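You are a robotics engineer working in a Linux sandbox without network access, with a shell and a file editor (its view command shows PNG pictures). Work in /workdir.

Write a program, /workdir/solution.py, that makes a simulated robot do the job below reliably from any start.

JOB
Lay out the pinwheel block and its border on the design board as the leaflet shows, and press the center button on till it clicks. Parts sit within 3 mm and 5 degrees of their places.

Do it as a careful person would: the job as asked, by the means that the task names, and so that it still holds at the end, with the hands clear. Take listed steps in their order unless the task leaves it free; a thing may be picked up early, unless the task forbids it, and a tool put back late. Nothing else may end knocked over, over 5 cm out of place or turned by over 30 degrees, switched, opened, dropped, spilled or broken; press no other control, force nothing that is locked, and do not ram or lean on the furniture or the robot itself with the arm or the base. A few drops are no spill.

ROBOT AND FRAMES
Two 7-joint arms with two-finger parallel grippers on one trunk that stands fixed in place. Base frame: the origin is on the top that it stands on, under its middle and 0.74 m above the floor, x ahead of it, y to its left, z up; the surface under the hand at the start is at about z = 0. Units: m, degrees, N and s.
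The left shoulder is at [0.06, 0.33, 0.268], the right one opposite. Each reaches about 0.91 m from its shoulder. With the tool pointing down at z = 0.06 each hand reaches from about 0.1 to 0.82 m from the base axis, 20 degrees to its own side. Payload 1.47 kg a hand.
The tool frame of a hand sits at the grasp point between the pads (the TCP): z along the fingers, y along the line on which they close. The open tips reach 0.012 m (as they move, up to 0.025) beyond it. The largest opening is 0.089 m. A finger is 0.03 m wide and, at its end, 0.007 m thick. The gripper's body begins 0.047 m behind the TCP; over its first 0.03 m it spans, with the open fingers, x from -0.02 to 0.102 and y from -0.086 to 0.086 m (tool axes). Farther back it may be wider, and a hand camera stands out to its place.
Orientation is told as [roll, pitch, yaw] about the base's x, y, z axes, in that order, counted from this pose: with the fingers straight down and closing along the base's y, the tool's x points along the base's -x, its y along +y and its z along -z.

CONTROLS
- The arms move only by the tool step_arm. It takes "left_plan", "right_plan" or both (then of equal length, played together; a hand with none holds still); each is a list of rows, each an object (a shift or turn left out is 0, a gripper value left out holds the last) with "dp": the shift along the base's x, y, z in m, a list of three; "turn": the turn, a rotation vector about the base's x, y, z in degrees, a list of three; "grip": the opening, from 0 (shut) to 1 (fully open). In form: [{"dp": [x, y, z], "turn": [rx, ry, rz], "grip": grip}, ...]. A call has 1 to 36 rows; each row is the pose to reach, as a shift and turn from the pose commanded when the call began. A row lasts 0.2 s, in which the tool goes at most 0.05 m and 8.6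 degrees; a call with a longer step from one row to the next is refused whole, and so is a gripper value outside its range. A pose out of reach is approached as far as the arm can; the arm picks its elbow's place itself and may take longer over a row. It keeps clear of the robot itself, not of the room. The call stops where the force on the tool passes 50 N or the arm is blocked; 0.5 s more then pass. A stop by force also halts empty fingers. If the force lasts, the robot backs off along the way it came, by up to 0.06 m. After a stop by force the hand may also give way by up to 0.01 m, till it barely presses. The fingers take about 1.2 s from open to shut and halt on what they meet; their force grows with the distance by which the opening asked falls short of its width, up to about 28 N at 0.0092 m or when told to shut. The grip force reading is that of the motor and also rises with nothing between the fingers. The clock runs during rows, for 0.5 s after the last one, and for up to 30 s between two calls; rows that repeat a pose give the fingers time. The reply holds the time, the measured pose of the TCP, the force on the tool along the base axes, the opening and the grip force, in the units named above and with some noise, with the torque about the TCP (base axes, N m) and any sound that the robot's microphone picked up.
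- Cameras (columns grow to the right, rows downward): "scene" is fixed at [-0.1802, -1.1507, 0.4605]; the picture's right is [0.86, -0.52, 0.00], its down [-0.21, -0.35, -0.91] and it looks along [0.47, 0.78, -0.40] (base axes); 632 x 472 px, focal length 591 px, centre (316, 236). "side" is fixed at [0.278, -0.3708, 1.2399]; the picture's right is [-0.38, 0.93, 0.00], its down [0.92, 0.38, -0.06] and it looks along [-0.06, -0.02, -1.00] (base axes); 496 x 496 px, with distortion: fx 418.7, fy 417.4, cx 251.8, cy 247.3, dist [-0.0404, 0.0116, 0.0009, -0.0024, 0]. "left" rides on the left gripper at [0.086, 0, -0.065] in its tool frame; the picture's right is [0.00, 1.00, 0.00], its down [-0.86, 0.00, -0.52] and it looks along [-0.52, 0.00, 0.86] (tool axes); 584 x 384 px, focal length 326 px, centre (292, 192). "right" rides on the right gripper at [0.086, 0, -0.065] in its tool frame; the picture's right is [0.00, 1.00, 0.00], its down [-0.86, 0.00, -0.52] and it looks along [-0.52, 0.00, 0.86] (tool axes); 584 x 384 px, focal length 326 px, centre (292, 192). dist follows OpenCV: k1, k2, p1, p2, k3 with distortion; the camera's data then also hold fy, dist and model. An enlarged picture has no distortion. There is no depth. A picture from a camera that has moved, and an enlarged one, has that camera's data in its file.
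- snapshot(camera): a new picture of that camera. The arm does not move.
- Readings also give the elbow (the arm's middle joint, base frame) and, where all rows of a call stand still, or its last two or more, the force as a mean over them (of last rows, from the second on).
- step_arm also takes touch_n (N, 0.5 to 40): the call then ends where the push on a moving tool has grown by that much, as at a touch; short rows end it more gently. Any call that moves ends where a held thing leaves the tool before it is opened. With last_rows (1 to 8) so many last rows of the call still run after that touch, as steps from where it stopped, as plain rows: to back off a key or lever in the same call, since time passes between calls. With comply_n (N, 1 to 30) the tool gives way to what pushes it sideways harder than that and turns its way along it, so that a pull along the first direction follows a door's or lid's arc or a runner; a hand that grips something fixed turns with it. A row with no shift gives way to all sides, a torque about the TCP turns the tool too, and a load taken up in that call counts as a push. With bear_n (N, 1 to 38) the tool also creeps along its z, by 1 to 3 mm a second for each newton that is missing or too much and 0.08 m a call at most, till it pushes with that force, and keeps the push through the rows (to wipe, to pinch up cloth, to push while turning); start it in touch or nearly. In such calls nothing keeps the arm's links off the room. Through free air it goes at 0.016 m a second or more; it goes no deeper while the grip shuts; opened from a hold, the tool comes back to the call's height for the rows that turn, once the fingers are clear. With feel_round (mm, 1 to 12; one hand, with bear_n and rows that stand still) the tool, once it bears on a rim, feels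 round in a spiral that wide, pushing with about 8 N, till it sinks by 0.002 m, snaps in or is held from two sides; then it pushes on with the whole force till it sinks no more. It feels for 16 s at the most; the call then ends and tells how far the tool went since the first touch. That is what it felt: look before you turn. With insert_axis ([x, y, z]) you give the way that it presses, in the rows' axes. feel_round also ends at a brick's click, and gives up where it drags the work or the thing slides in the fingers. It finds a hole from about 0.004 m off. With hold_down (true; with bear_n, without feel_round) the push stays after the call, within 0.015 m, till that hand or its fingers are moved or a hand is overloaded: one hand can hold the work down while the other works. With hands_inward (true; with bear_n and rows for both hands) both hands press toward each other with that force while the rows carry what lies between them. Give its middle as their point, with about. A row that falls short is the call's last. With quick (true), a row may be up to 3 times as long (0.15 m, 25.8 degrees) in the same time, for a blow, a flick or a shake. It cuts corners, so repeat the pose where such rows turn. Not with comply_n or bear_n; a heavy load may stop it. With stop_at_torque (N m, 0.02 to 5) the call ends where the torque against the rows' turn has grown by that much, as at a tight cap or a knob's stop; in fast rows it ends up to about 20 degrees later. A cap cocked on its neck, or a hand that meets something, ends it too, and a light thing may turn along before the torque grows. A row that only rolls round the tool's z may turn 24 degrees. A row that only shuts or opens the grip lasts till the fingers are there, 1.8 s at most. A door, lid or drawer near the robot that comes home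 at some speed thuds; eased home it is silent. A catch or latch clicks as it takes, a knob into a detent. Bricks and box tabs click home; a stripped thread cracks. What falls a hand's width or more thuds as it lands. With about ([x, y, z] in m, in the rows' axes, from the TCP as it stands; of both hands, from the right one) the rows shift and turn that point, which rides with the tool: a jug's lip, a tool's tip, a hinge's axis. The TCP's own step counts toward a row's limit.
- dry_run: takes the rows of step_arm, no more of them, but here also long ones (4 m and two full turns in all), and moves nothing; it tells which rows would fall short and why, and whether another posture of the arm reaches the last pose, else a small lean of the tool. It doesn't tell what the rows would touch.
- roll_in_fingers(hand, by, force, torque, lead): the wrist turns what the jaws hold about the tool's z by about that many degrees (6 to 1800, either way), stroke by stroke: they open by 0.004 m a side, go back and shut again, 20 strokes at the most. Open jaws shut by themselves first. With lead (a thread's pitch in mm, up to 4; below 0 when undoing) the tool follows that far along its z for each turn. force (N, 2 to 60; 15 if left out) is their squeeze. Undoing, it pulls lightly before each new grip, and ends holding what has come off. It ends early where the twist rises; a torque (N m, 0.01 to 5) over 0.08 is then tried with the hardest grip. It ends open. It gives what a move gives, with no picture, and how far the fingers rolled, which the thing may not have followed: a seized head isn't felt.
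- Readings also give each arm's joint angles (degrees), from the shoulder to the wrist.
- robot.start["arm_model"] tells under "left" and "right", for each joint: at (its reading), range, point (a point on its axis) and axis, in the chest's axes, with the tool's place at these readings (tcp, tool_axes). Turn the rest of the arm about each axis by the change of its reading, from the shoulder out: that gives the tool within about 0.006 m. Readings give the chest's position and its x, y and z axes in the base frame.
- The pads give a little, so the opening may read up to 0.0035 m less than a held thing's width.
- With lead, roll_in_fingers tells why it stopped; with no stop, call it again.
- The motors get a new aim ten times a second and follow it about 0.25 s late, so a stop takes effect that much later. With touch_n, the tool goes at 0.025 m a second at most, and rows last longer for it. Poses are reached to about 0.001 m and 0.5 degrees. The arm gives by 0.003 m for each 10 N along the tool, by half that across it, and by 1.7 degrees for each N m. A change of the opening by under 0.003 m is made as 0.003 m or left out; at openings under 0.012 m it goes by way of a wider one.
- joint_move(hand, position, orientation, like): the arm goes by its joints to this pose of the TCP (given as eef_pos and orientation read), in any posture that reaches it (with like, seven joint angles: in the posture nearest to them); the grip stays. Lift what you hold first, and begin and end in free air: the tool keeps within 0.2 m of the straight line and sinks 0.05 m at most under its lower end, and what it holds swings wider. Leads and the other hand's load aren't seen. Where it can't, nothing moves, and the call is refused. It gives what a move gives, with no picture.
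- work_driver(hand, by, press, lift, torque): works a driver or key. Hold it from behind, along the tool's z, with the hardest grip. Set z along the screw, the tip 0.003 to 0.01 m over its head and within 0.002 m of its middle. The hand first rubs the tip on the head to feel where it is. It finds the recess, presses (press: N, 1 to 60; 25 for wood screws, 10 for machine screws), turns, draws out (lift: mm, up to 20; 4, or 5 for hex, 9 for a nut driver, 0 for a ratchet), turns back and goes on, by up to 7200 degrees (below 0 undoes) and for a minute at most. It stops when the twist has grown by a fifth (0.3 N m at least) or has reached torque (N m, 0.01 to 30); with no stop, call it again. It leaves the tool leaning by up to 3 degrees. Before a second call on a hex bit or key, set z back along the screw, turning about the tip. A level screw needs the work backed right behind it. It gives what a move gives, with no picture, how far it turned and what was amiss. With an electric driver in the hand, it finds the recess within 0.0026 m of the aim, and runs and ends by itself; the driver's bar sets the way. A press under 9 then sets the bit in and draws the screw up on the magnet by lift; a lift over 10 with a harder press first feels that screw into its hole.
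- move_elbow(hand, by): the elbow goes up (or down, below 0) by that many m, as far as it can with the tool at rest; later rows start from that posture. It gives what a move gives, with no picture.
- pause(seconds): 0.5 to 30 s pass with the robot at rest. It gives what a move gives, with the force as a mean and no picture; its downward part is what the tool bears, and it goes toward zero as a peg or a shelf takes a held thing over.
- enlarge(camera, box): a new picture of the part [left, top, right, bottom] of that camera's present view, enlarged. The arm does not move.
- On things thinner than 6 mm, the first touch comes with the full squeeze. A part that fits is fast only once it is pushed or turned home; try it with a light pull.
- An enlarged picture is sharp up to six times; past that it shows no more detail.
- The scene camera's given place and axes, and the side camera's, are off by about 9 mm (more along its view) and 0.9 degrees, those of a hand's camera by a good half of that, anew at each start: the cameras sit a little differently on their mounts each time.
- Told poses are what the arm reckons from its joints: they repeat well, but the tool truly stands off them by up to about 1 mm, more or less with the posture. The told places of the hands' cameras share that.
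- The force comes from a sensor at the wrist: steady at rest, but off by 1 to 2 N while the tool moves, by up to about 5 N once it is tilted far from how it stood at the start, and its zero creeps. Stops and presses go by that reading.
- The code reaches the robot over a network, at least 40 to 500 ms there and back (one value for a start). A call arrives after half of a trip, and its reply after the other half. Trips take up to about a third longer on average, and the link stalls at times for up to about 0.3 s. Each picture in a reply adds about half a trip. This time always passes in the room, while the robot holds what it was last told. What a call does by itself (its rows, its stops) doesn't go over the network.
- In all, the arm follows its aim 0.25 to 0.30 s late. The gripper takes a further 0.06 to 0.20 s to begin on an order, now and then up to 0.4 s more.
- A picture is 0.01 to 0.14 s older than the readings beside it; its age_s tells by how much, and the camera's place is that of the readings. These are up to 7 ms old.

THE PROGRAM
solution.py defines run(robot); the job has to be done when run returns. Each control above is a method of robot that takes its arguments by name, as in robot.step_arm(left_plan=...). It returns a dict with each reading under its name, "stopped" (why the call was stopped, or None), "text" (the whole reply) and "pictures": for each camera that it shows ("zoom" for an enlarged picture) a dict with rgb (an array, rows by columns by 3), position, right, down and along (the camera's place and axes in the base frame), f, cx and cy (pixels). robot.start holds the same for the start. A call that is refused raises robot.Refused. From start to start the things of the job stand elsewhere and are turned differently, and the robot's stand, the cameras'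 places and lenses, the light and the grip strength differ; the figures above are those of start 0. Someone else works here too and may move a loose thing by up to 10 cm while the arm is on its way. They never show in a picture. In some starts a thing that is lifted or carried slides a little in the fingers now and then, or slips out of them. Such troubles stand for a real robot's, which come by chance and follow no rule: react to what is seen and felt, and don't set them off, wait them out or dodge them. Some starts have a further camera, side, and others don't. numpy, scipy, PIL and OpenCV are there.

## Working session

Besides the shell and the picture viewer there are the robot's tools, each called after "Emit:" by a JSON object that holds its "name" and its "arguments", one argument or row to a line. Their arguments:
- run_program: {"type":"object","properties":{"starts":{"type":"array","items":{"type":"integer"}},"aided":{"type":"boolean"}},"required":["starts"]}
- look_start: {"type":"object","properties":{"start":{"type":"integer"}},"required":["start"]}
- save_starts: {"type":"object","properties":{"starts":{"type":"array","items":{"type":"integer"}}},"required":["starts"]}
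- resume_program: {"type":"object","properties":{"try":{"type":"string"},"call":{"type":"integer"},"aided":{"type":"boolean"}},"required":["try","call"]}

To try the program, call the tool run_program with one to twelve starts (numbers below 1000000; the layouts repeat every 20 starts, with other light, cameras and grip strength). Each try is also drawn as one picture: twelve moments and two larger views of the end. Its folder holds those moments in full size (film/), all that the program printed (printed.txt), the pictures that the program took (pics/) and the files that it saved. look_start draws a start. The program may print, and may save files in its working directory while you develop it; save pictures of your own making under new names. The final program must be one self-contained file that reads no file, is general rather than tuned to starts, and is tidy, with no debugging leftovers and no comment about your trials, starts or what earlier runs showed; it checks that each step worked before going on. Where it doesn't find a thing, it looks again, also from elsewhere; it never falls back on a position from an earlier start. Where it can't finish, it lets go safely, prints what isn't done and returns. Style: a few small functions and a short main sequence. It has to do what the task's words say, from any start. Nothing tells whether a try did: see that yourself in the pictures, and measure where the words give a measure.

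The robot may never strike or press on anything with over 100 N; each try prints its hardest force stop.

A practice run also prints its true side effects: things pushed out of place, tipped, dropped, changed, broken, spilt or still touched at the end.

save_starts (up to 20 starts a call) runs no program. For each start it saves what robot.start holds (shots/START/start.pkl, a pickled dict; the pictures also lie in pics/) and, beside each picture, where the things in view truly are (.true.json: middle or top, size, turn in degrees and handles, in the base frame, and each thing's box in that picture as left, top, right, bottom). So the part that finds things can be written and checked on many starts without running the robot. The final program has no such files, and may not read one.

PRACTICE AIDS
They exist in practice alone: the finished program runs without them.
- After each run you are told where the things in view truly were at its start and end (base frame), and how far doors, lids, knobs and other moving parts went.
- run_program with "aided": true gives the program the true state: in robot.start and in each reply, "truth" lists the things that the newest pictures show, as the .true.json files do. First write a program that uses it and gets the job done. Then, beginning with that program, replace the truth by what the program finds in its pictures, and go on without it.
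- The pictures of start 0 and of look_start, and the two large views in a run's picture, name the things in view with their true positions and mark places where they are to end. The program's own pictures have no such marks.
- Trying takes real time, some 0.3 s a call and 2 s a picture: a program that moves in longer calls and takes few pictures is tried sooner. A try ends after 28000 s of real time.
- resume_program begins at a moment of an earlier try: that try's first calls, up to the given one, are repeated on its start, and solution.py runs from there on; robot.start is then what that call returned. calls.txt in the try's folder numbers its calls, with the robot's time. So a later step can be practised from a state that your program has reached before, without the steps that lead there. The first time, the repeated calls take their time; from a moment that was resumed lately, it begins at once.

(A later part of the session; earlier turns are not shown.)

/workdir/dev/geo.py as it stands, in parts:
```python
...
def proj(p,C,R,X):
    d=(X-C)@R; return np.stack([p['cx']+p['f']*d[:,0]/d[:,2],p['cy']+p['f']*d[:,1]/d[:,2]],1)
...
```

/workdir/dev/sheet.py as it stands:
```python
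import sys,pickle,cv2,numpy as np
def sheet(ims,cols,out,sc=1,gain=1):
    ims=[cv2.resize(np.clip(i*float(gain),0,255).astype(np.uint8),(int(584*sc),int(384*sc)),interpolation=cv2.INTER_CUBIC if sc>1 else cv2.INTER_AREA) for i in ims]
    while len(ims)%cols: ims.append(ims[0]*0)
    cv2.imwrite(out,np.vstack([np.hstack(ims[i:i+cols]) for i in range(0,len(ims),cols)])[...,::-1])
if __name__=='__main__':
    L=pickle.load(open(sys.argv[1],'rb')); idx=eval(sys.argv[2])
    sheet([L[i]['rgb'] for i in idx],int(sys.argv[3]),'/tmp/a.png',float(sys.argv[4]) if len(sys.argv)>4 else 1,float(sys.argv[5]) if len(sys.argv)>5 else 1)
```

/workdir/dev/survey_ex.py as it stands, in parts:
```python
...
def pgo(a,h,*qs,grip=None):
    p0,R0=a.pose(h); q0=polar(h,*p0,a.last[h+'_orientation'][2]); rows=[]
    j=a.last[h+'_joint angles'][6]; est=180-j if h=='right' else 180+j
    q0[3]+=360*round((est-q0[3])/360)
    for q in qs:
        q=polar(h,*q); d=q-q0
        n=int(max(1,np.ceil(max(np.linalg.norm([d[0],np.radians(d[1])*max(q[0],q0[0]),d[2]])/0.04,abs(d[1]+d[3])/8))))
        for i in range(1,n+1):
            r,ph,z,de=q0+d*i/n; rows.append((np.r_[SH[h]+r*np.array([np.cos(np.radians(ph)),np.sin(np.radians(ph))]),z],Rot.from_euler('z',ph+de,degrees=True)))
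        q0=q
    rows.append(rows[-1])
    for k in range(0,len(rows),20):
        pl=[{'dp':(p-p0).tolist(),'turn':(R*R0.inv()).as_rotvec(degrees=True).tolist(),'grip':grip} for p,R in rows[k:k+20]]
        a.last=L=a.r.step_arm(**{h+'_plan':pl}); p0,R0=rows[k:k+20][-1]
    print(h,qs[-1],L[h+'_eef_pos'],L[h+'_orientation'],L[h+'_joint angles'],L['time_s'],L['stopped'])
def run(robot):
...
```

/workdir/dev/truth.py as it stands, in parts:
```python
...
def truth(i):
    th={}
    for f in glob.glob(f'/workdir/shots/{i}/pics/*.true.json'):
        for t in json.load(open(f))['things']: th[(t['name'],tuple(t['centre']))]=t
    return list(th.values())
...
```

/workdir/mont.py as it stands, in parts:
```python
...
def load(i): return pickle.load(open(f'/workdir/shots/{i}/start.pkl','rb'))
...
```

Emit:
{"name": "run_program", "arguments": {
  "starts": [1],
  "aided": true
}}

```text
start 1: the program ran to its end; ended at 112 s after 70 calls; force stops 0; side effects: none; picture: runs/006_start1/film.png
truly, at the start (base frame, m): design board middle [0.316, 0.012, 0.014], turned -89.0 degrees; red triangle patch middle [0.183, 0.27, 0.012], turned -172.0 degrees; red triangle patch middle [0.307, 0.242, 0.012], turned -124.0 degrees; red triangle patch middle [0.43, 0.228, 0.012], turned -70.0 degrees; red triangle patch middle [0.438, 0.249, 0.012], turned 86.0 degrees; black triangle patch middle [0.318, -0.203, 0.012], turned -79.0 degrees; black triangle patch middle [0.17, -0.24, 0.012], turned -10.0 degrees; black triangle patch middle [0.453, -0.207, 0.012], turned -107.0 degrees; black triangle patch middle [0.428, -0.225, 0.012], turned 85.0 degrees; orange border strip middle [0.323, 0.364, 0.012], turned -105.0 degrees; orange border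 strip middle [0.225, 0.497, 0.012], turned 54.0 degrees; orange border strip middle [0.343, -0.317, 0.012], turned -96.0 degrees; orange border strip middle [0.369, -0.412, 0.012], turned 74.0 degrees; black corner square middle [0.501, 0.366, 0.012], turned -105.0 degrees; black corner square middle [0.476, 0.487, 0.012], turned 60.0 degrees; black corner square middle [0.593, -0.309, 0.012], turned -119.0 degrees
truly, at the end (base frame, m): design board middle [0.316, 0.012, 0.014], turned -89.0 degrees; red triangle patch middle [0.183, 0.27, 0.012], turned -172.0 degrees; red triangle patch middle [0.307, 0.242, 0.012], turned -124.0 degrees; red triangle patch middle [0.43, 0.228, 0.012], turned -70.0 degrees; red triangle patch middle [0.438, 0.249, 0.012], turned 86.0 degrees; black triangle patch middle [0.318, -0.203, 0.012], turned -79.0 degrees; black triangle patch middle [0.17, -0.24, 0.012], turned -10.0 degrees; black triangle patch middle [0.453, -0.207, 0.012], turned -107.0 degrees; black triangle patch middle [0.428, -0.225, 0.012], turned 85.0 degrees; orange border strip middle [0.323, 0.364, 0.012], turned -105.0 degrees; orange border strip middle [0.225, 0.497, 0.012], turned 54.0 degrees; orange border strip middle [0.343, -0.317, 0.012], turned -96.0 degrees; orange border strip middle [0.369, -0.412, 0.012], turned 74.0 degrees; black corner square middle [0.501, 0.366, 0.012], turned -105.0 degrees; black corner square middle [0.476, 0.487, 0.012], turned 60.0 degrees; black corner square middle [0.593, -0.309, 0.012], turned -119.0 degrees
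 55.1 None
[0, 0, 0] 0 err [ 0.1 -0.1  0.3] [-0.1, 0.0] -0.1
[0, 0, 0] 0 err [ 0.  -0.1  0.2] [-0.1, -0.1] -0.1
[0, 0, -0.02] 0 err [-0.5 -0.2  0.8] [0.0, -0.1] -0.1
[0.0005, 0, 0] 0 err [0.2 0.2 1.1] [0.0, 0.0] -0.1
[0.0005, 0, 0] 0 err [-0.4  0.1  1.1] [-0.1, 0.0] -0.1
[0.0005, 0, 0] 0 err [ 0.5 -0.2  0.7] [-0.1, -0.1] -0.1
[-0.0005, 0, 0] 0 err [ 0.3 -0.8  1. ] [-0.1, 0.0] -0.1
[-0.0005, 0, 0] 0 err [0.4 0.4 1. ] [0.0, 0.0] -0.1
[0, 0.0005, 0] 0 err [ 0.4 -0.2  0.9] [-0.1, 0.0] -0.1
[0, 0.0005, 0] 0 err [-0.3  0.1  0.8] [0.0, 0.0] -0.1
[0, -0.001, 0] 0 err [0.3 0.1 0.9] [-0.1, 0.0] -0.1
[0, 0, 0] 0.2 err [0.3 0.2 0.9] [-0.1, 0.0] -0.3
[0, 0, 0] 0.2 err [0.3 0.2 0.9] [-0.1, 0.0] -0.5
[0, 0, 0] -0.4 err [0.3 0.2 0.9] [-0.1, 0.0] -0.1
[0, 0, -0.002] 0 err [0.1 0.4 0.5] [-0.1, -0.1] -0.1
[0, 0, -0.002] 0 err [0.2 0.1 0.1] [0.0, -0.1] -0.1
[0, 0, -0.004] 0 err [-0.3 -0.2  0.7] [0.0, -0.1] -0.1
[0, 0, -0.008] 0 err [-0.6  0.2  0.1] [0.0, -0.1] -0.1
[0, 0, 0.008] 0 err [-0.3 -0.5  1. ] [0.0, 0.0] -0.1
[0, 0, -0.008] 0 err [-0.1 -0.1 -0.1] [-0.1, -0.1] -0.1
left (0.25, 0.55, 0.3, 150) [0.2501, 0.5501, 0.3006] [-0.1, 0.2, 150.1] [-26.3, -39.6, -16.8, 137.6, -10.6, 80.8, -67.7] 80.9 None
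right (0.35, -0.05, 0.12, 150) [0.3499, -0.05, 0.1198] [0.0, 0.0, 149.6] [-19.1, -6.9, 63.0, 139.9, 9.0, 43.6, 67.6] 87.6 None
[0, 0, 0] 0 err [ 0.3 -0.4  0. ] [0.0, 0.0] 0.0
[0, 0, 0] 0 err [ 0.3 -0.4  0. ] [0.0, 0.0] 0.0
[0, 0, -0.02] 0 err [ 0.1 -0.8 -0.2] [0.0, -0.1] 0.0
[0.0005, 0, 0] 0 err [-0.3 -1.  -0. ] [0.0, 0.0] 0.0
[0.0005, 0, 0] 0 err [ 0.3 -0.4  0.3] [-0.1, 0.0] 0.0
[0.0005, 0, 0] 0 err [-0.3 -0.5  0.2] [0.0, 0.0] 0.0
[-0.0005, 0, 0] 0 err [ 0.2 -0.5  0.2] [0.0, 0.0] 0.0
[-0.0005, 0, 0] 0 err [ 0.7 -0.5  0.2] [0.0, 0.0] 0.0
[0, 0.0005, 0] 0 err [ 0.3 -0.1 -0. ] [0.0, 0.0] 0.0
[0, 0.0005, 0] 0 err [ 0.3 -0.6 -0. ] [0.0, 0.0] 0.0
[0, -0.001, 0] 0 err [ 0.7 -0.3  0.1] [0.0, 0.0] 0.0
[0, 0, 0] 0.2 err [ 0.7 -0.3  0.1] [0.0, 0.0] 0.3
[0, 0, 0] 0.2 err [ 0.7 -0.3  0.1] [0.0, 0.0] 0.1
[0, 0, 0] -0.4 err [ 0.7 -0.3  0.1] [0.0, 0.0] 0.5
[0, 0, -0.002] 0 err [ 0.3 -0.6  0.5] [0.0, 0.0] 0.5
[0, 0, -0.002] 0 err [ 0.3 -0.7  0.3] [0.0, -0.1] 0.5
[0, 0, -0.004] 0 err [ 0.1 -0.6  0.2] [0.0, 0.0] 0.5
[0, 0, -0.008] 0 err [ 0.3 -0.8  0.1] [0.0, 0.0] 0.5
[0, 0, 0.008] 0 err [ 0.2 -0.5 -0.2] [0.0, 0.0] 0.5
[0, 0, -0.008] 0 err [ 0.1 -0.4 -0.3] [0.0, 0.0] 0.5
right (0.25, -0.2, 0.3, 150) [0.2495, -0.2004, 0.3] [-0.2, -0.1, 149.7] [-2.2, -56.6, 22.1, 144.0, 18.5, 90.4, 40.9] 111.7 None
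```

```bash
cd /workdir; head -14 runs/006_start1/printed.txt | cut -c1-170; sed 's/^    print(h,qs/    if L["stopped"]: print(h,qs/; s/^        print(.go.,h/        if L["stopped"]: print("go",h/' dev/survey_ex.py > solution.py; python3 dev/sheet.py runs/006_start1/log.pkl "range(9)" 3 0.9 1.3
```

```text
go left [ 0.4628 -0.002   0.38  ] -> [0.4623, -0.002, 0.38] [-0.2, -0.3, 0.0] F [0.2, 0.2, 0.0] w 0.0268 0.0 t 1.8 None
go right [ 0.4287 -0.3907  0.38  ] -> [0.4281, -0.3906, 0.3797] [-0.2, -0.1, 0.0] F [0.5, 0.3, -0.1] w 0.0312 1.4 t 3.0 None
left (0.25, 0.55, 0.38, 100) [0.2501, 0.549, 0.3797] [0.1, 0.1, 100.0] [-15.0, -38.9, -21.4, 122.7, -13.2, 94.2, -112.9] 9.0 None
right (0.36, -0.55, 0.38, -180) [0.3607, -0.5501, 0.3799] [0.3, -0.1, -180.0] [-35.9, -19.6, -0.1, 111.6, -0.3, 87.9, -36.0] 15.2 None
right (0.38, -0.42, 0.38, -90) [0.38, -0.4199, 0.3806] [-0.1, 0.0, -90.0] [-15.3, -27.0, -0.2, 117.5, -0.2, 89.6, -105.6] 18.8 None
right (0.38, -0.08, 0.38, -90) [0.3792, -0.0801, 0.3803] [-0.2, -0.2, -90.0] [-1.1, -16.1, 32.6, 105.5, 8.5, 88.4, -59.8] 22.0 None
right (0.34, -0.12, 0.38, -180) [0.3408, -0.1201, 0.3794] [0.4, 0.3, 179.8] [-18.7, -33.7, 38.5, 114.3, 19.8, 92.9, 16.0] 25.6 None
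right (0.1, -0.62, 0.42, 100) [0.0994, -0.6198, 0.4205] [-0.1, 0.1, 100.3] [-59.5, -33.9, -14.0, 114.4, -7.8, 98.5, 7.2] 30.6 None
left (0.36, 0.55, 0.38, 180) [0.3606, 0.5496, 0.3799] [0.2, 0.0, -179.9] [-27.0, -19.7, -7.3, 111.5, -2.3, 88.1, -33.7] 33.6 None
left (0.38, 0.42, 0.38, 90) [0.3796, 0.4209, 0.3807] [-0.2, -0.2, 90.1] [-6.8, -27.6, -6.4, 117.8, -3.1, 89.4, -102.4] 37.2 None
left (0.38, 0.08, 0.38, 90) [0.3801, 0.0792, 0.3797] [0.0, 0.3, 90.1] [9.6, -14.7, 23.9, 105.9, 6.2, 87.4, -57.4] 40.4 None
left (0.34, 0.12, 0.38, 180) [0.3401, 0.1203, 0.3805] [0.1, -0.1, 179.9] [-6.3, -29.3, 30.8, 114.6, 14.7, 91.1, 21.4] 44.0 None
left (0.36, 0.0, 0.38, 10) [0.36, -0.0001, 0.3796] [0.1, 0.0, 9.9] [21.9, -5.9, 24.0, 98.0, 2.3, 87.5, -124.4] 50.3 None
left (0.35, 0.05, 0.12, 150) [0.35, 0.05, 0.1195] [0.0, -0.1, 150.2] [11.3, -3.7, 32.7, 139.9, 2.9, 43.3, 12.0] 55.1 None
```

View /tmp/a.png

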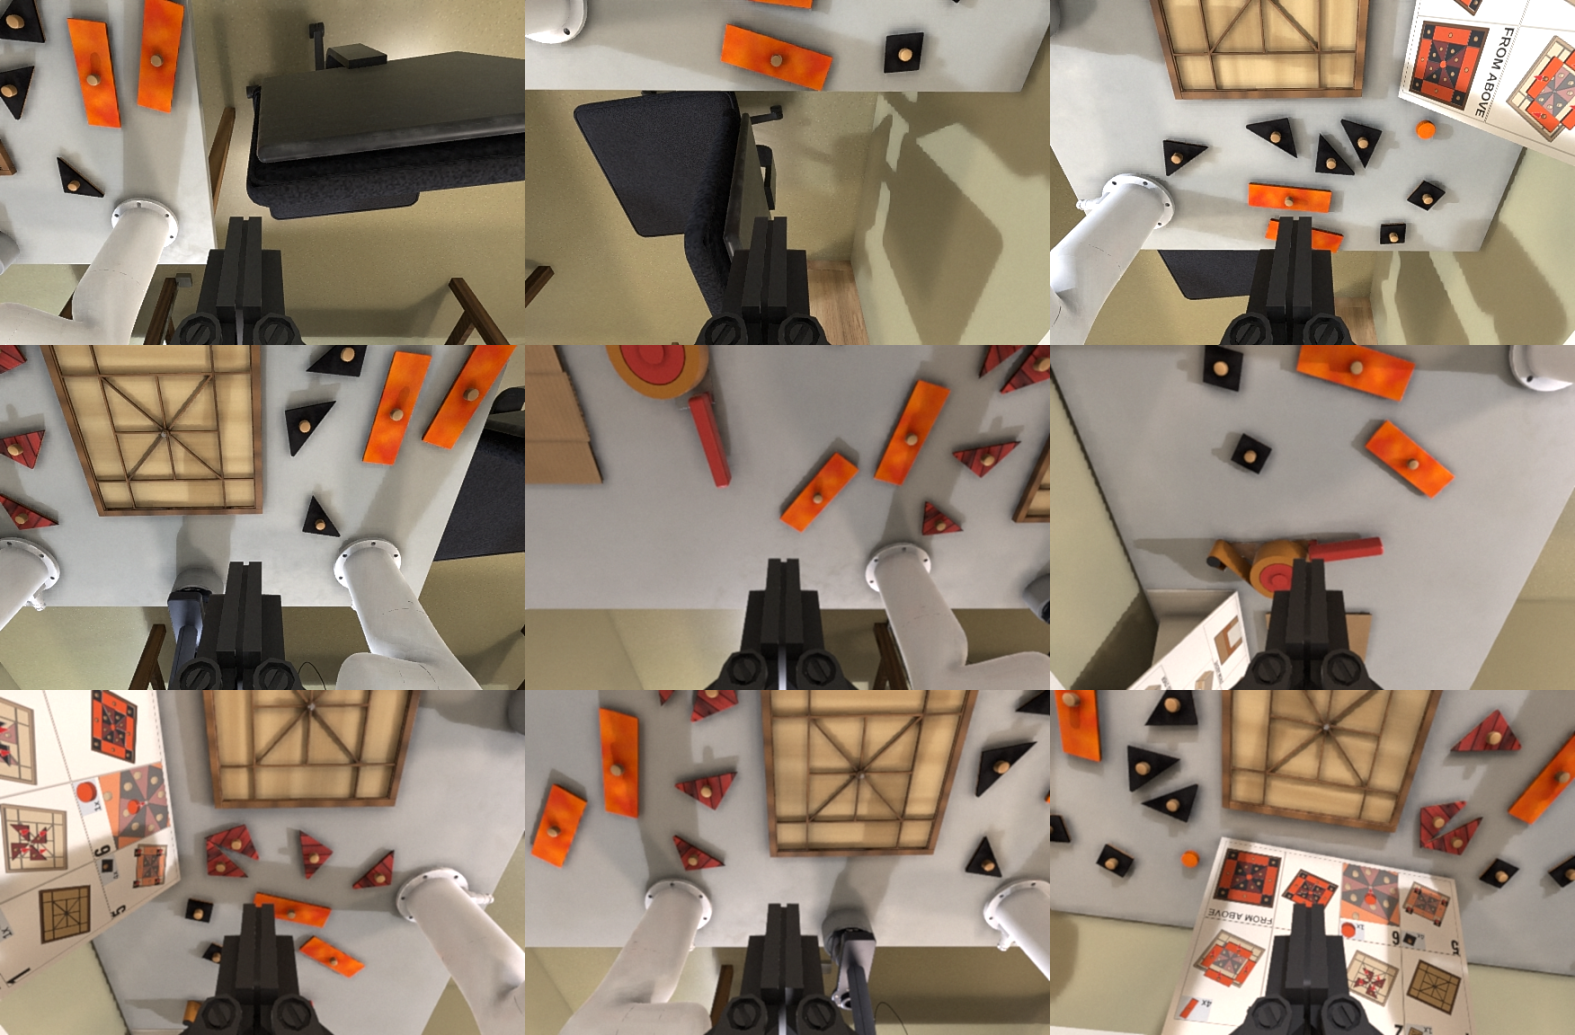

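Emit:
{"name": "run_program", "arguments": {
  "starts": [2,6,9,14,17,18],
  "aided": true
}}

```text
start 2: the program ran to its end; ended at 48 s after 25 calls; force stops 0; side effects: none; picture: runs/007_start2/film.png
truly, at the start (base frame, m): design board middle [0.342, 0.003, 0.014], turned -90.0 degrees; red triangle patch middle [0.206, 0.242, 0.012], turned -82.0 degrees; red triangle patch middle [0.313, 0.288, 0.012], turned 82.0 degrees; red triangle patch middle [0.45, 0.209, 0.012], turned -88.0 degrees; red triangle patch middle [0.442, 0.287, 0.012], turned 81.0 degrees; black triangle patch middle [0.307, -0.226, 0.012], turned -98.0 degrees; black triangle patch middle [0.159, -0.231, 0.012], turned 5.0 degrees; black triangle patch middle [0.637, -0.182, 0.012], turned -49.0 degrees; black triangle patch middle [0.484, -0.217, 0.012], turned 84.0 degrees; orange border strip middle [0.391, 0.376, 0.012], turned -90.0 degrees; orange border strip middle [0.109, 0.435, 0.012], turned -83.0 degrees; orange border strip middle [0.308, -0.326, 0.012], turned -99.0 degrees; orange border strip middle [0.31, -0.41, 0.012], turned -89.0 degrees; black corner square middle [0.321, 0.502, 0.012], turned -3.0 degrees; black corner square middle [0.519, 0.519, 0.012], turned 144.0 degrees; black corner square middle [0.456, -0.317, 0.012], turned 77.0 degrees
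truly, at the end (base frame, m): design board middle [0.342, 0.003, 0.014], turned -90.0 degrees; red triangle patch middle [0.206, 0.242, 0.012], turned -82.0 degrees; red triangle patch middle [0.313, 0.288, 0.012], turned 82.0 degrees; red triangle patch middle [0.45, 0.209, 0.012], turned -88.0 degrees; red triangle patch middle [0.442, 0.287, 0.012], turned 81.0 degrees; black triangle patch middle [0.307, -0.226, 0.012], turned -98.0 degrees; black triangle patch middle [0.159, -0.231, 0.012], turned 5.0 degrees; black triangle patch middle [0.637, -0.182, 0.012], turned -49.0 degrees; black triangle patch middle [0.484, -0.217, 0.012], turned 84.0 degrees; orange border strip middle [0.391, 0.376, 0.012], turned -90.0 degrees; orange border strip middle [0.109, 0.435, 0.012], turned -83.0 degrees; orange border strip middle [0.308, -0.326, 0.012], turned -99.0 degrees; orange border strip middle [0.31, -0.41, 0.012], turned -89.0 degrees; black corner square middle [0.321, 0.502, 0.012], turned -3.0 degrees; black corner square middle [0.519, 0.519, 0.012], turned 144.0 degrees; black corner square middle [0.456, -0.317, 0.012], turned 77.0 degrees

start 6: the program ran to its end; ended at 48 s after 25 calls; force stops 0; side effects: none; picture: runs/007_start6/film.png
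truly, at the start (base frame, m): design board middle [0.303, -0.342, 0.014], turned -94.0 degrees; red triangle patch middle [0.049, -0.206, 0.012], turned 44.0 degrees; red triangle patch middle [0.247, -0.109, 0.012], turned 127.0 degrees; red triangle patch middle [0.366, -0.08, 0.012], turned -89.0 degrees; red triangle patch middle [0.384, -0.037, 0.012], turned 82.0 degrees; black triangle patch middle [0.234, -0.553, 0.012], turned -75.0 degrees; black triangle patch middle [0.013, -0.467, 0.012], turned 160.0 degrees; black triangle patch middle [0.603, -0.693, 0.012], turned 173.0 degrees; black triangle patch middle [0.344, -0.571, 0.012], turned 67.0 degrees; orange border strip middle [0.227, 0.024, 0.012], turned -95.0 degrees; orange border strip middle [0.202, 0.151, 0.012], turned -76.0 degrees; orange border strip middle [0.131, -0.666, 0.012], turned 85.0 degrees; orange border strip middle [0.261, -0.74, 0.012], turned -89.0 degrees; black corner square middle [0.521, 0.026, 0.012], turned -145.0 degrees; black corner square middle [0.522, 0.186, 0.012], turned 112.0 degrees; black corner square middle [0.436, -0.687, 0.012], turned -104.0 degrees
truly, at the end (base frame, m): design board middle [0.303, -0.342, 0.014], turned -94.0 degrees; red triangle patch middle [0.049, -0.206, 0.012], turned 44.0 degrees; red triangle patch middle [0.247, -0.109, 0.012], turned 127.0 degrees; red triangle patch middle [0.366, -0.08, 0.012], turned -89.0 degrees; red triangle patch middle [0.384, -0.037, 0.012], turned 82.0 degrees; black triangle patch middle [0.234, -0.553, 0.012], turned -75.0 degrees; black triangle patch middle [0.013, -0.467, 0.012], turned 160.0 degrees; black triangle patch middle [0.603, -0.693, 0.012], turned 173.0 degrees; black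 triangle patch middle [0.344, -0.571, 0.012], turned 67.0 degrees; orange border strip middle [0.227, 0.024, 0.012], turned -95.0 degrees; orange border strip middle [0.202, 0.151, 0.012], turned -76.0 degrees; orange border strip middle [0.131, -0.666, 0.012], turned 85.0 degrees; orange border strip middle [0.261, -0.74, 0.012], turned -89.0 degrees; black corner square middle [0.521, 0.026, 0.012], turned -145.0 degrees; black corner square middle [0.522, 0.186, 0.012], turned 112.0 degrees; black corner square middle [0.436, -0.687, 0.012], turned -104.0 degrees

start 9: the program ran to its end; ended at 49 s after 25 calls; force stops 0; side effects: none; picture: runs/007_start9/film.png
truly, at the start (base frame, m): design board middle [0.318, -0.281, 0.014], turned -99.0 degrees; red triangle patch middle [0.188, -0.054, 0.012], turned 9.0 degrees; red triangle patch middle [0.294, -0.043, 0.012], turned 97.0 degrees; red triangle patch middle [0.411, -0.06, 0.012], turned -75.0 degrees; red triangle patch middle [0.442, -0.043, 0.012], turned 83.0 degrees; black triangle patch middle [0.31, -0.504, 0.012], turned -108.0 degrees; black triangle patch middle [0.118, -0.533, 0.012], turned -63.0 degrees; black triangle patch middle [0.42, -0.502, 0.012], turned -87.0 degrees; black triangle patch middle [0.562, -0.566, 0.012], turned 62.0 degrees; orange border strip middle [0.313, 0.057, 0.012], turned -99.0 degrees; orange border strip middle [0.3, 0.136, 0.012], turned -90.0 degrees; orange border strip middle [0.32, -0.612, 0.012], turned -98.0 degrees; orange border strip middle [0.337, -0.691, 0.012], turned -88.0 degrees; black corner square middle [0.502, 0.208, 0.012], turned -81.0 degrees; black corner square middle [0.174, 0.189, 0.012], turned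 169.0 degrees; black corner square middle [0.459, -0.599, 0.012], turned -167.0 degrees
truly, at the end (base frame, m): design board middle [0.318, -0.281, 0.014], turned -99.0 degrees; red triangle patch middle [0.188, -0.054, 0.012], turned 9.0 degrees; red triangle patch middle [0.294, -0.043, 0.012], turned 97.0 degrees; red triangle patch middle [0.411, -0.06, 0.012], turned -75.0 degrees; red triangle patch middle [0.442, -0.043, 0.012], turned 83.0 degrees; black triangle patch middle [0.31, -0.504, 0.012], turned -108.0 degrees; black triangle patch middle [0.118, -0.533, 0.012], turned -63.0 degrees; black triangle patch middle [0.42, -0.502, 0.012], turned -87.0 degrees; black triangle patch middle [0.562, -0.566, 0.012], turned 62.0 degrees; orange border strip middle [0.313, 0.057, 0.012], turned -99.0 degrees; orange border strip middle [0.3, 0.136, 0.012], turned -90.0 degrees; orange border strip middle [0.32, -0.612, 0.012], turned -98.0 degrees; orange border strip middle [0.337, -0.691, 0.012], turned -88.0 degrees; black corner square middle [0.502, 0.208, 0.012], turned -81.0 degrees; black corner square middle [0.174, 0.189, 0.012], turned 169.0 degrees; black corner square middle [0.459, -0.599, 0.012], turned -167.0 degrees

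start 14: the program ran to its end; ended at 49 s after 25 calls; force stops 0; side effects: none; picture: runs/007_start14/film.png
truly, at the start (base frame, m): design board middle [0.343, 0.012, 0.014], turned -85.0 degrees; red triangle patch middle [0.27, 0.229, 0.012], turned -97.0 degrees; red triangle patch middle [0.249, 0.269, 0.012], turned 107.0 degrees; red triangle patch middle [0.422, 0.225, 0.012], turned -81.0 degrees; red triangle patch middle [0.414, 0.27, 0.012], turned 96.0 degrees; black triangle patch middle [0.359, -0.233, 0.012], turned -88.0 degrees; black triangle patch middle [0.224, -0.224, 0.012], turned 125.0 degrees; black triangle patch middle [0.469, -0.212, 0.012], turned -102.0 degrees; black triangle patch middle [0.649, -0.244, 0.012], turned -61.0 degrees; orange border strip middle [0.281, 0.361, 0.012], turned -94.0 degrees; orange border strip middle [0.223, 0.51, 0.012], turned 0.0 degrees; orange border strip middle [0.282, -0.321, 0.012], turned -90.0 degrees; orange border strip middle [0.247, -0.411, 0.012], turned -85.0 degrees; black corner square middle [0.519, 0.49, 0.012], turned 165.0 degrees; black corner square middle [0.432, 0.406, 0.012], turned -58.0 degrees; black corner square middle [0.411, -0.4, 0.012], turned -4.0 degrees
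truly, at the end (base frame, m): design board middle [0.343, 0.012, 0.014], turned -85.0 degrees; red triangle patch middle [0.27, 0.229, 0.012], turned -97.0 degrees; red triangle patch middle [0.249, 0.269, 0.012], turned 107.0 degrees; red triangle patch middle [0.422, 0.225, 0.012], turned -81.0 degrees; red triangle patch middle [0.414, 0.27, 0.012], turned 96.0 degrees; black triangle patch middle [0.359, -0.233, 0.012], turned -88.0 degrees; black triangle patch middle [0.224, -0.224, 0.012], turned 125.0 degrees; black triangle patch middle [0.469, -0.212, 0.012], turned -102.0 degrees; black triangle patch middle [0.649, -0.244, 0.012], turned -61.0 degrees; orange border strip middle [0.281, 0.361, 0.012], turned -94.0 degrees; orange border strip middle [0.223, 0.51, 0.012], turned 0.0 degrees; orange border strip middle [0.282, -0.321, 0.012], turned -90.0 degrees; orange border strip middle [0.247, -0.411, 0.012], turned -85.0 degrees; black corner square middle [0.519, 0.49, 0.012], turned 165.0 degrees; black corner square middle [0.432, 0.406, 0.012], turned -58.0 degrees; black corner square middle [0.411, -0.4, 0.012], turned -4.0 degrees

start 17: the program ran to its end; ended at 50 s after 25 calls; force stops 0; side effects: none; picture: runs/007_start17/film.png
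truly, at the start (base frame, m): design board middle [0.273, -0.044, 0.014], turned -84.0 degrees; red triangle patch middle [0.072, 0.212, 0.012], turned -5.0 degrees; red triangle patch middle [0.217, 0.17, 0.012], turned 90.0 degrees; red triangle patch middle [0.387, 0.183, 0.012], turned -87.0 degrees; red triangle patch middle [0.592, 0.393, 0.012], turned -138.0 degrees; black triangle patch middle [0.238, -0.271, 0.012], turned -93.0 degrees; black triangle patch middle [0.234, -0.282, 0.012], turned 80.0 degrees; black triangle patch middle [0.414, -0.273, 0.012], turned -99.0 degrees; black triangle patch middle [0.347, -0.277, 0.012], turned 73.0 degrees; orange border strip middle [0.248, 0.288, 0.012], turned -90.0 degrees; orange border strip middle [0.207, 0.424, 0.012], turned 64.0 degrees; orange border strip middle [0.27, -0.372, 0.012], turned -91.0 degrees; orange border strip middle [0.244, -0.46, 0.012], turned -85.0 degrees; black corner square middle [0.48, 0.363, 0.012], turned -73.0 degrees; black corner square middle [0.374, 0.365, 0.012], turned 35.0 degrees; black corner square middle [0.615, -0.305, 0.012], turned -158.0 degrees
truly, at the end (base frame, m): design board middle [0.273, -0.044, 0.014], turned -84.0 degrees; red triangle patch middle [0.072, 0.212, 0.012], turned -5.0 degrees; red triangle patch middle [0.217, 0.17, 0.012], turned 90.0 degrees; red triangle patch middle [0.387, 0.183, 0.012], turned -87.0 degrees; red triangle patch middle [0.592, 0.393, 0.012], turned -138.0 degrees; black triangle patch middle [0.238, -0.271, 0.012], turned -93.0 degrees; black triangle patch middle [0.234, -0.282, 0.012], turned 80.0 degrees; black triangle patch middle [0.414, -0.273, 0.012], turned -99.0 degrees; black triangle patch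 middle [0.347, -0.277, 0.012], turned 73.0 degrees; orange border strip middle [0.248, 0.288, 0.012], turned -90.0 degrees; orange border strip middle [0.207, 0.424, 0.012], turned 64.0 degrees; orange border strip middle [0.27, -0.372, 0.012], turned -91.0 degrees; orange border strip middle [0.244, -0.46, 0.012], turned -85.0 degrees; black corner square middle [0.48, 0.363, 0.012], turned -73.0 degrees; black corner square middle [0.374, 0.365, 0.012], turned 35.0 degrees; black corner square middle [0.615, -0.305, 0.012], turned -158.0 degrees

start 18: the program ran to its end; ended at 51 s after 24 calls; force stops 0; side effects: none; picture: runs/007_start18/film.png
truly, at the start (base frame, m): design board middle [0.378, 0.004, 0.014], turned -92.0 degrees; red triangle patch middle [0.28, 0.262, 0.012], turned -100.0 degrees; red triangle patch middle [0.304, 0.241, 0.012], turned 72.0 degrees; red triangle patch middle [0.446, 0.218, 0.012], turned -87.0 degrees; red triangle patch middle [0.452, 0.296, 0.012], turned 69.0 degrees; black triangle patch middle [0.307, -0.209, 0.012], turned -93.0 degrees; black triangle patch middle [0.102, -0.096, 0.012], turned 89.0 degrees; black triangle patch middle [0.462, -0.226, 0.012], turned -78.0 degrees; black triangle patch middle [0.458, -0.268, 0.012], turned 91.0 degrees; orange border strip middle [0.281, 0.352, 0.012], turned -95.0 degrees; orange border strip middle [0.349, 0.435, 0.012], turned -96.0 degrees; orange border strip middle [0.323, -0.32, 0.012], turned -85.0 degrees; orange border strip middle [0.226, -0.408, 0.012], turned 82.0 degrees; black corner square middle [0.528, 0.394, 0.012], turned -71.0 degrees; black corner square middle [0.226, 0.527, 0.012], turned 72.0 degrees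; black corner square middle [0.66, -0.212, 0.012], turned -174.0 degrees
truly, at the end (base frame, m): design board middle [0.378, 0.004, 0.014], turned -92.0 degrees; red triangle patch middle [0.28, 0.262, 0.012], turned -100.0 degrees; red triangle patch middle [0.304, 0.241, 0.012], turned 72.0 degrees; red triangle patch middle [0.446, 0.218, 0.012], turned -87.0 degrees; red triangle patch middle [0.452, 0.296, 0.012], turned 69.0 degrees; black triangle patch middle [0.307, -0.209, 0.012], turned -93.0 degrees; black triangle patch middle [0.102, -0.096, 0.012], turned 89.0 degrees; black triangle patch middle [0.462, -0.226, 0.012], turned -78.0 degrees; black triangle patch middle [0.458, -0.268, 0.012], turned 91.0 degrees; orange border strip middle [0.281, 0.352, 0.012], turned -95.0 degrees; orange border strip middle [0.349, 0.435, 0.012], turned -96.0 degrees; orange border strip middle [0.323, -0.32, 0.012], turned -85.0 degrees; orange border strip middle [0.226, -0.408, 0.012], turned 82.0 degrees; black corner square middle [0.528, 0.394, 0.012], turned -71.0 degrees; black corner square middle [0.226, 0.527, 0.012], turned 72.0 degrees; black corner square middle [0.66, -0.212, 0.012], turned -174.0 degrees
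```

```bash
cd /workdir; cat > /tmp/c.py <<'E'
import cv2,numpy as np,sys,pickle
sys.path.insert(0,'dev'); sys.path.insert(0,'.'); from geo import *; from mont import load; from truth import truth
np.set_printoptions(linewidth=200,precision=2,suppress=True)
for i,run in [(1,'006')]+[(k,'007') for k in (2,6,9,14,17,18)]:
    L=pickle.load(open(f'runs/{run}_start{i}/log.pkl','rb'))
    for h in ('right','left'):
        W=[];S={}
        for p in L:
            if p['hand']!=h: continue
            im=cv2.GaussianBlur(p['rgb'].astype(np.float32),(0,0),1); l=np.log(im+3); a=l[...,0]-l[...,1]; b=l[...,1]-l[...,2]
            m=(abs(a)<0.25)&(abs(b)<0.2)&(im[...,1]>60); w=np.median(im[m],0); W.append([w[1],np.log(w[0]/w[1]),np.log(w[1]/w[2])])
            C,R=cam(p,np.zeros(6))
            for t in truth(i):
                c=np.array(t['centre']); k=t['name'].split()[0]
                if k=='design': continue
                u=proj(p,C,R,c[None])[0]
                if not(30<u[0]<554 and 30<u[1]<220): continue
                win=im[int(u[1])-18:int(u[1])+18,int(u[0])-18:int(u[0])+18].reshape(-1,3)/w
                g=np.log(win+0.03); key={'black':win[:,1],'red':g[:,1]-g[:,0],'orange':g[:,2]-g[:,0]}[k]
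                q=win[np.argsort(key)[len(key)//6]]; S.setdefault(k,[]).append([q[0],np.log((q[0]+.03)/(q[1]+.03)),np.log((q[1]+.03)/(q[2]+.03))])
        print(i,h[0],'W',np.min(W,0),np.max(W,0),*[(k[0],str(np.min(v,0)),str(np.max(v,0))) for k,v in sorted(S.items())])
# leaflet
p=load(17)['pictures']['left']; C,R=cam(p,np.zeros(6)); 
p2=pickle.load(open('runs/007_start17/log.pkl','rb'))[-1]
def hit(p,u,v,z=0):
    C,R=cam(p,np.zeros(6)); d=R@[(u-p['cx'])/p['f'],(v-p['cy'])/p['f'],1]; return C+d*(z-C[2])/d[2]
ims=[]
for q in (p,p2):
    C,R=cam(q,np.zeros(6)); o=hit(p,176,73); e=hit(p,520,71)-o; e/=np.linalg.norm(e); n=np.array([e[1],-e[0],0]); up=n*0.5+[0,0,0.866]
    s,t=np.meshgrid(np.arange(0.46,-0.04,-0.0007),np.arange(0.33,-0.03,-0.0007)); X=o+s.reshape(-1,1)*e+t.reshape(-1,1)*up
    uv=proj(q,C,R,X).reshape(*s.shape,2).astype(np.float32); im=np.clip(cv2.remap(q['rgb'],uv[...,0],uv[...,1],1)*1.7,0,255).astype(np.uint8)
    for a in np.arange(0,0.43,0.05):
        for b in np.arange(0,0.31,0.05): cv2.circle(im,(int((0.46-a)/0.0007),int((0.33-b)/0.0007)),2,(0,255,0),-1)
    ims.append(im)
print(o,e); cv2.imwrite('/tmp/a.png',np.hstack(ims)[...,::-1])
E
python3 /tmp/c.py | tr -d "'(),"
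```

```text
1 r W [128.03   0.02   0.06] [145.24   0.04   0.09] b [ 0.13  0.05 -0.08] [0.18 0.21 0.17] o [1.04 0.84 1.66] [1.21 1.01 1.97] r [0.67 0.84 0.01] [0.67 0.84 0.01]
1 l W [111.53   0.05   0.05] [124.58   0.09   0.09] b [ 0.1   0.09 -0.09] [0.17 0.24 0.09] o [1.04 0.91 1.52] [1.23 1.09 1.89] r [0.49 0.78 0.02] [0.9  0.86 0.09]
2 r W [132.05   0.04   0.09] [148.13   0.07   0.13] b [ 0.14  0.06 -0.05] [0.22 0.28 0.31] o [1.05 0.95 1.57] [1.19 1.21 1.91] r [0.56 0.84 0.08] [0.56 0.84 0.08]
2 l W [108.45   0.03   0.06] [123.28   0.06   0.1 ] b [ 0.08  0.11 -0.05] [0.16 0.23 0.13] o [0.86 0.76 1.58] [1.29 1.24 1.88] r [0.32 0.8  0.03] [0.79 0.93 0.25]
6 r W [135.23   0.05   0.07] [167.91   0.08   0.11] b [ 0.12  0.06 -0.07] [ 0.16  0.11 -0.  ] o [1.07 0.8  1.59] [1.11 1.16 1.77] r [0.52 0.76 0.03] [0.78 0.87 0.34]
6 l W [123.81   0.02   0.05] [141.82   0.04   0.08] b [ 0.13  0.08 -0.01] [0.14 0.11 0.04] o [1.12 0.91 1.58] [1.19 0.94 1.82] r [0.5  0.61 0.05] [0.73 0.88 0.12]
9 r W [126.99   0.01   0.03] [138.62   0.03   0.07] b [ 0.12  0.   -0.08] [0.57 0.13 0.15] o [1.13 0.9  1.4 ] [1.34 0.97 1.59] r [0.41 0.39 0.  ] [0.9  0.87 0.06]
9 l W [104.91   0.06   0.06] [126.18   0.08   0.08] b [ 0.1   0.04 -0.09] [0.13 0.31 0.32] o [0.96 0.86 1.49] [1.34 1.23 1.85] r [0.54 0.84 0.1 ] [0.71 0.89 0.13]
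14 r W [133.6   -0.12   0.01] [145.13  -0.11   0.15] b [ 0.05 -0.13 -0.15] [0.16 0.17 0.15] o [0.98 0.83 1.37] [1.64 1.26 1.83] r [0.87 0.85 0.02] [0.87 0.85 0.02]
14 l W [99.53  0.07  0.1 ] [123.26   0.08   0.12] b [ 0.07  0.02 -0.04] [0.23 0.14 0.12] o [1.05 0.89 1.68] [1.34 1.05 1.95] r [0.58 0.82 0.06] [0.87 0.92 0.14]
17 r W [121.08   0.08   0.06] [135.49   0.1    0.08] b [ 0.08  0.07 -0.09] [0.15 0.23 0.24] o [0.95 0.78 1.47] [1.35 1.2  1.95] r [0.74 0.79 0.02] [0.86 0.82 0.04]
17 l W [98.78  0.08  0.04] [122.65   0.1    0.07] b [ 0.06  0.06 -0.09] [0.14 0.34 0.09] o [0.94 0.85 1.6 ] [1.28 1.11 2.04] r [0.44 0.76 0.02] [0.79 0.85 0.12]
18 r W [95.24  0.15  0.13] [112.24   0.17   0.17] b [ 0.09  0.11 -0.08] [0.6  0.23 0.28] o [1.07 0.87 1.53] [1.41 1.2  2.1 ]
18 l W [113.32   0.02   0.05] [130.74   0.05   0.08] b [ 0.09  0.05 -0.11] [0.15 0.12 0.03] o [0.73 0.91 1.43] [1.26 1.29 1.96] r [0.44 0.81 0.04] [0.97 0.93 0.13]
[ 0.45 -0.15  0.  ] [-0.01  1.    0.  ]
```

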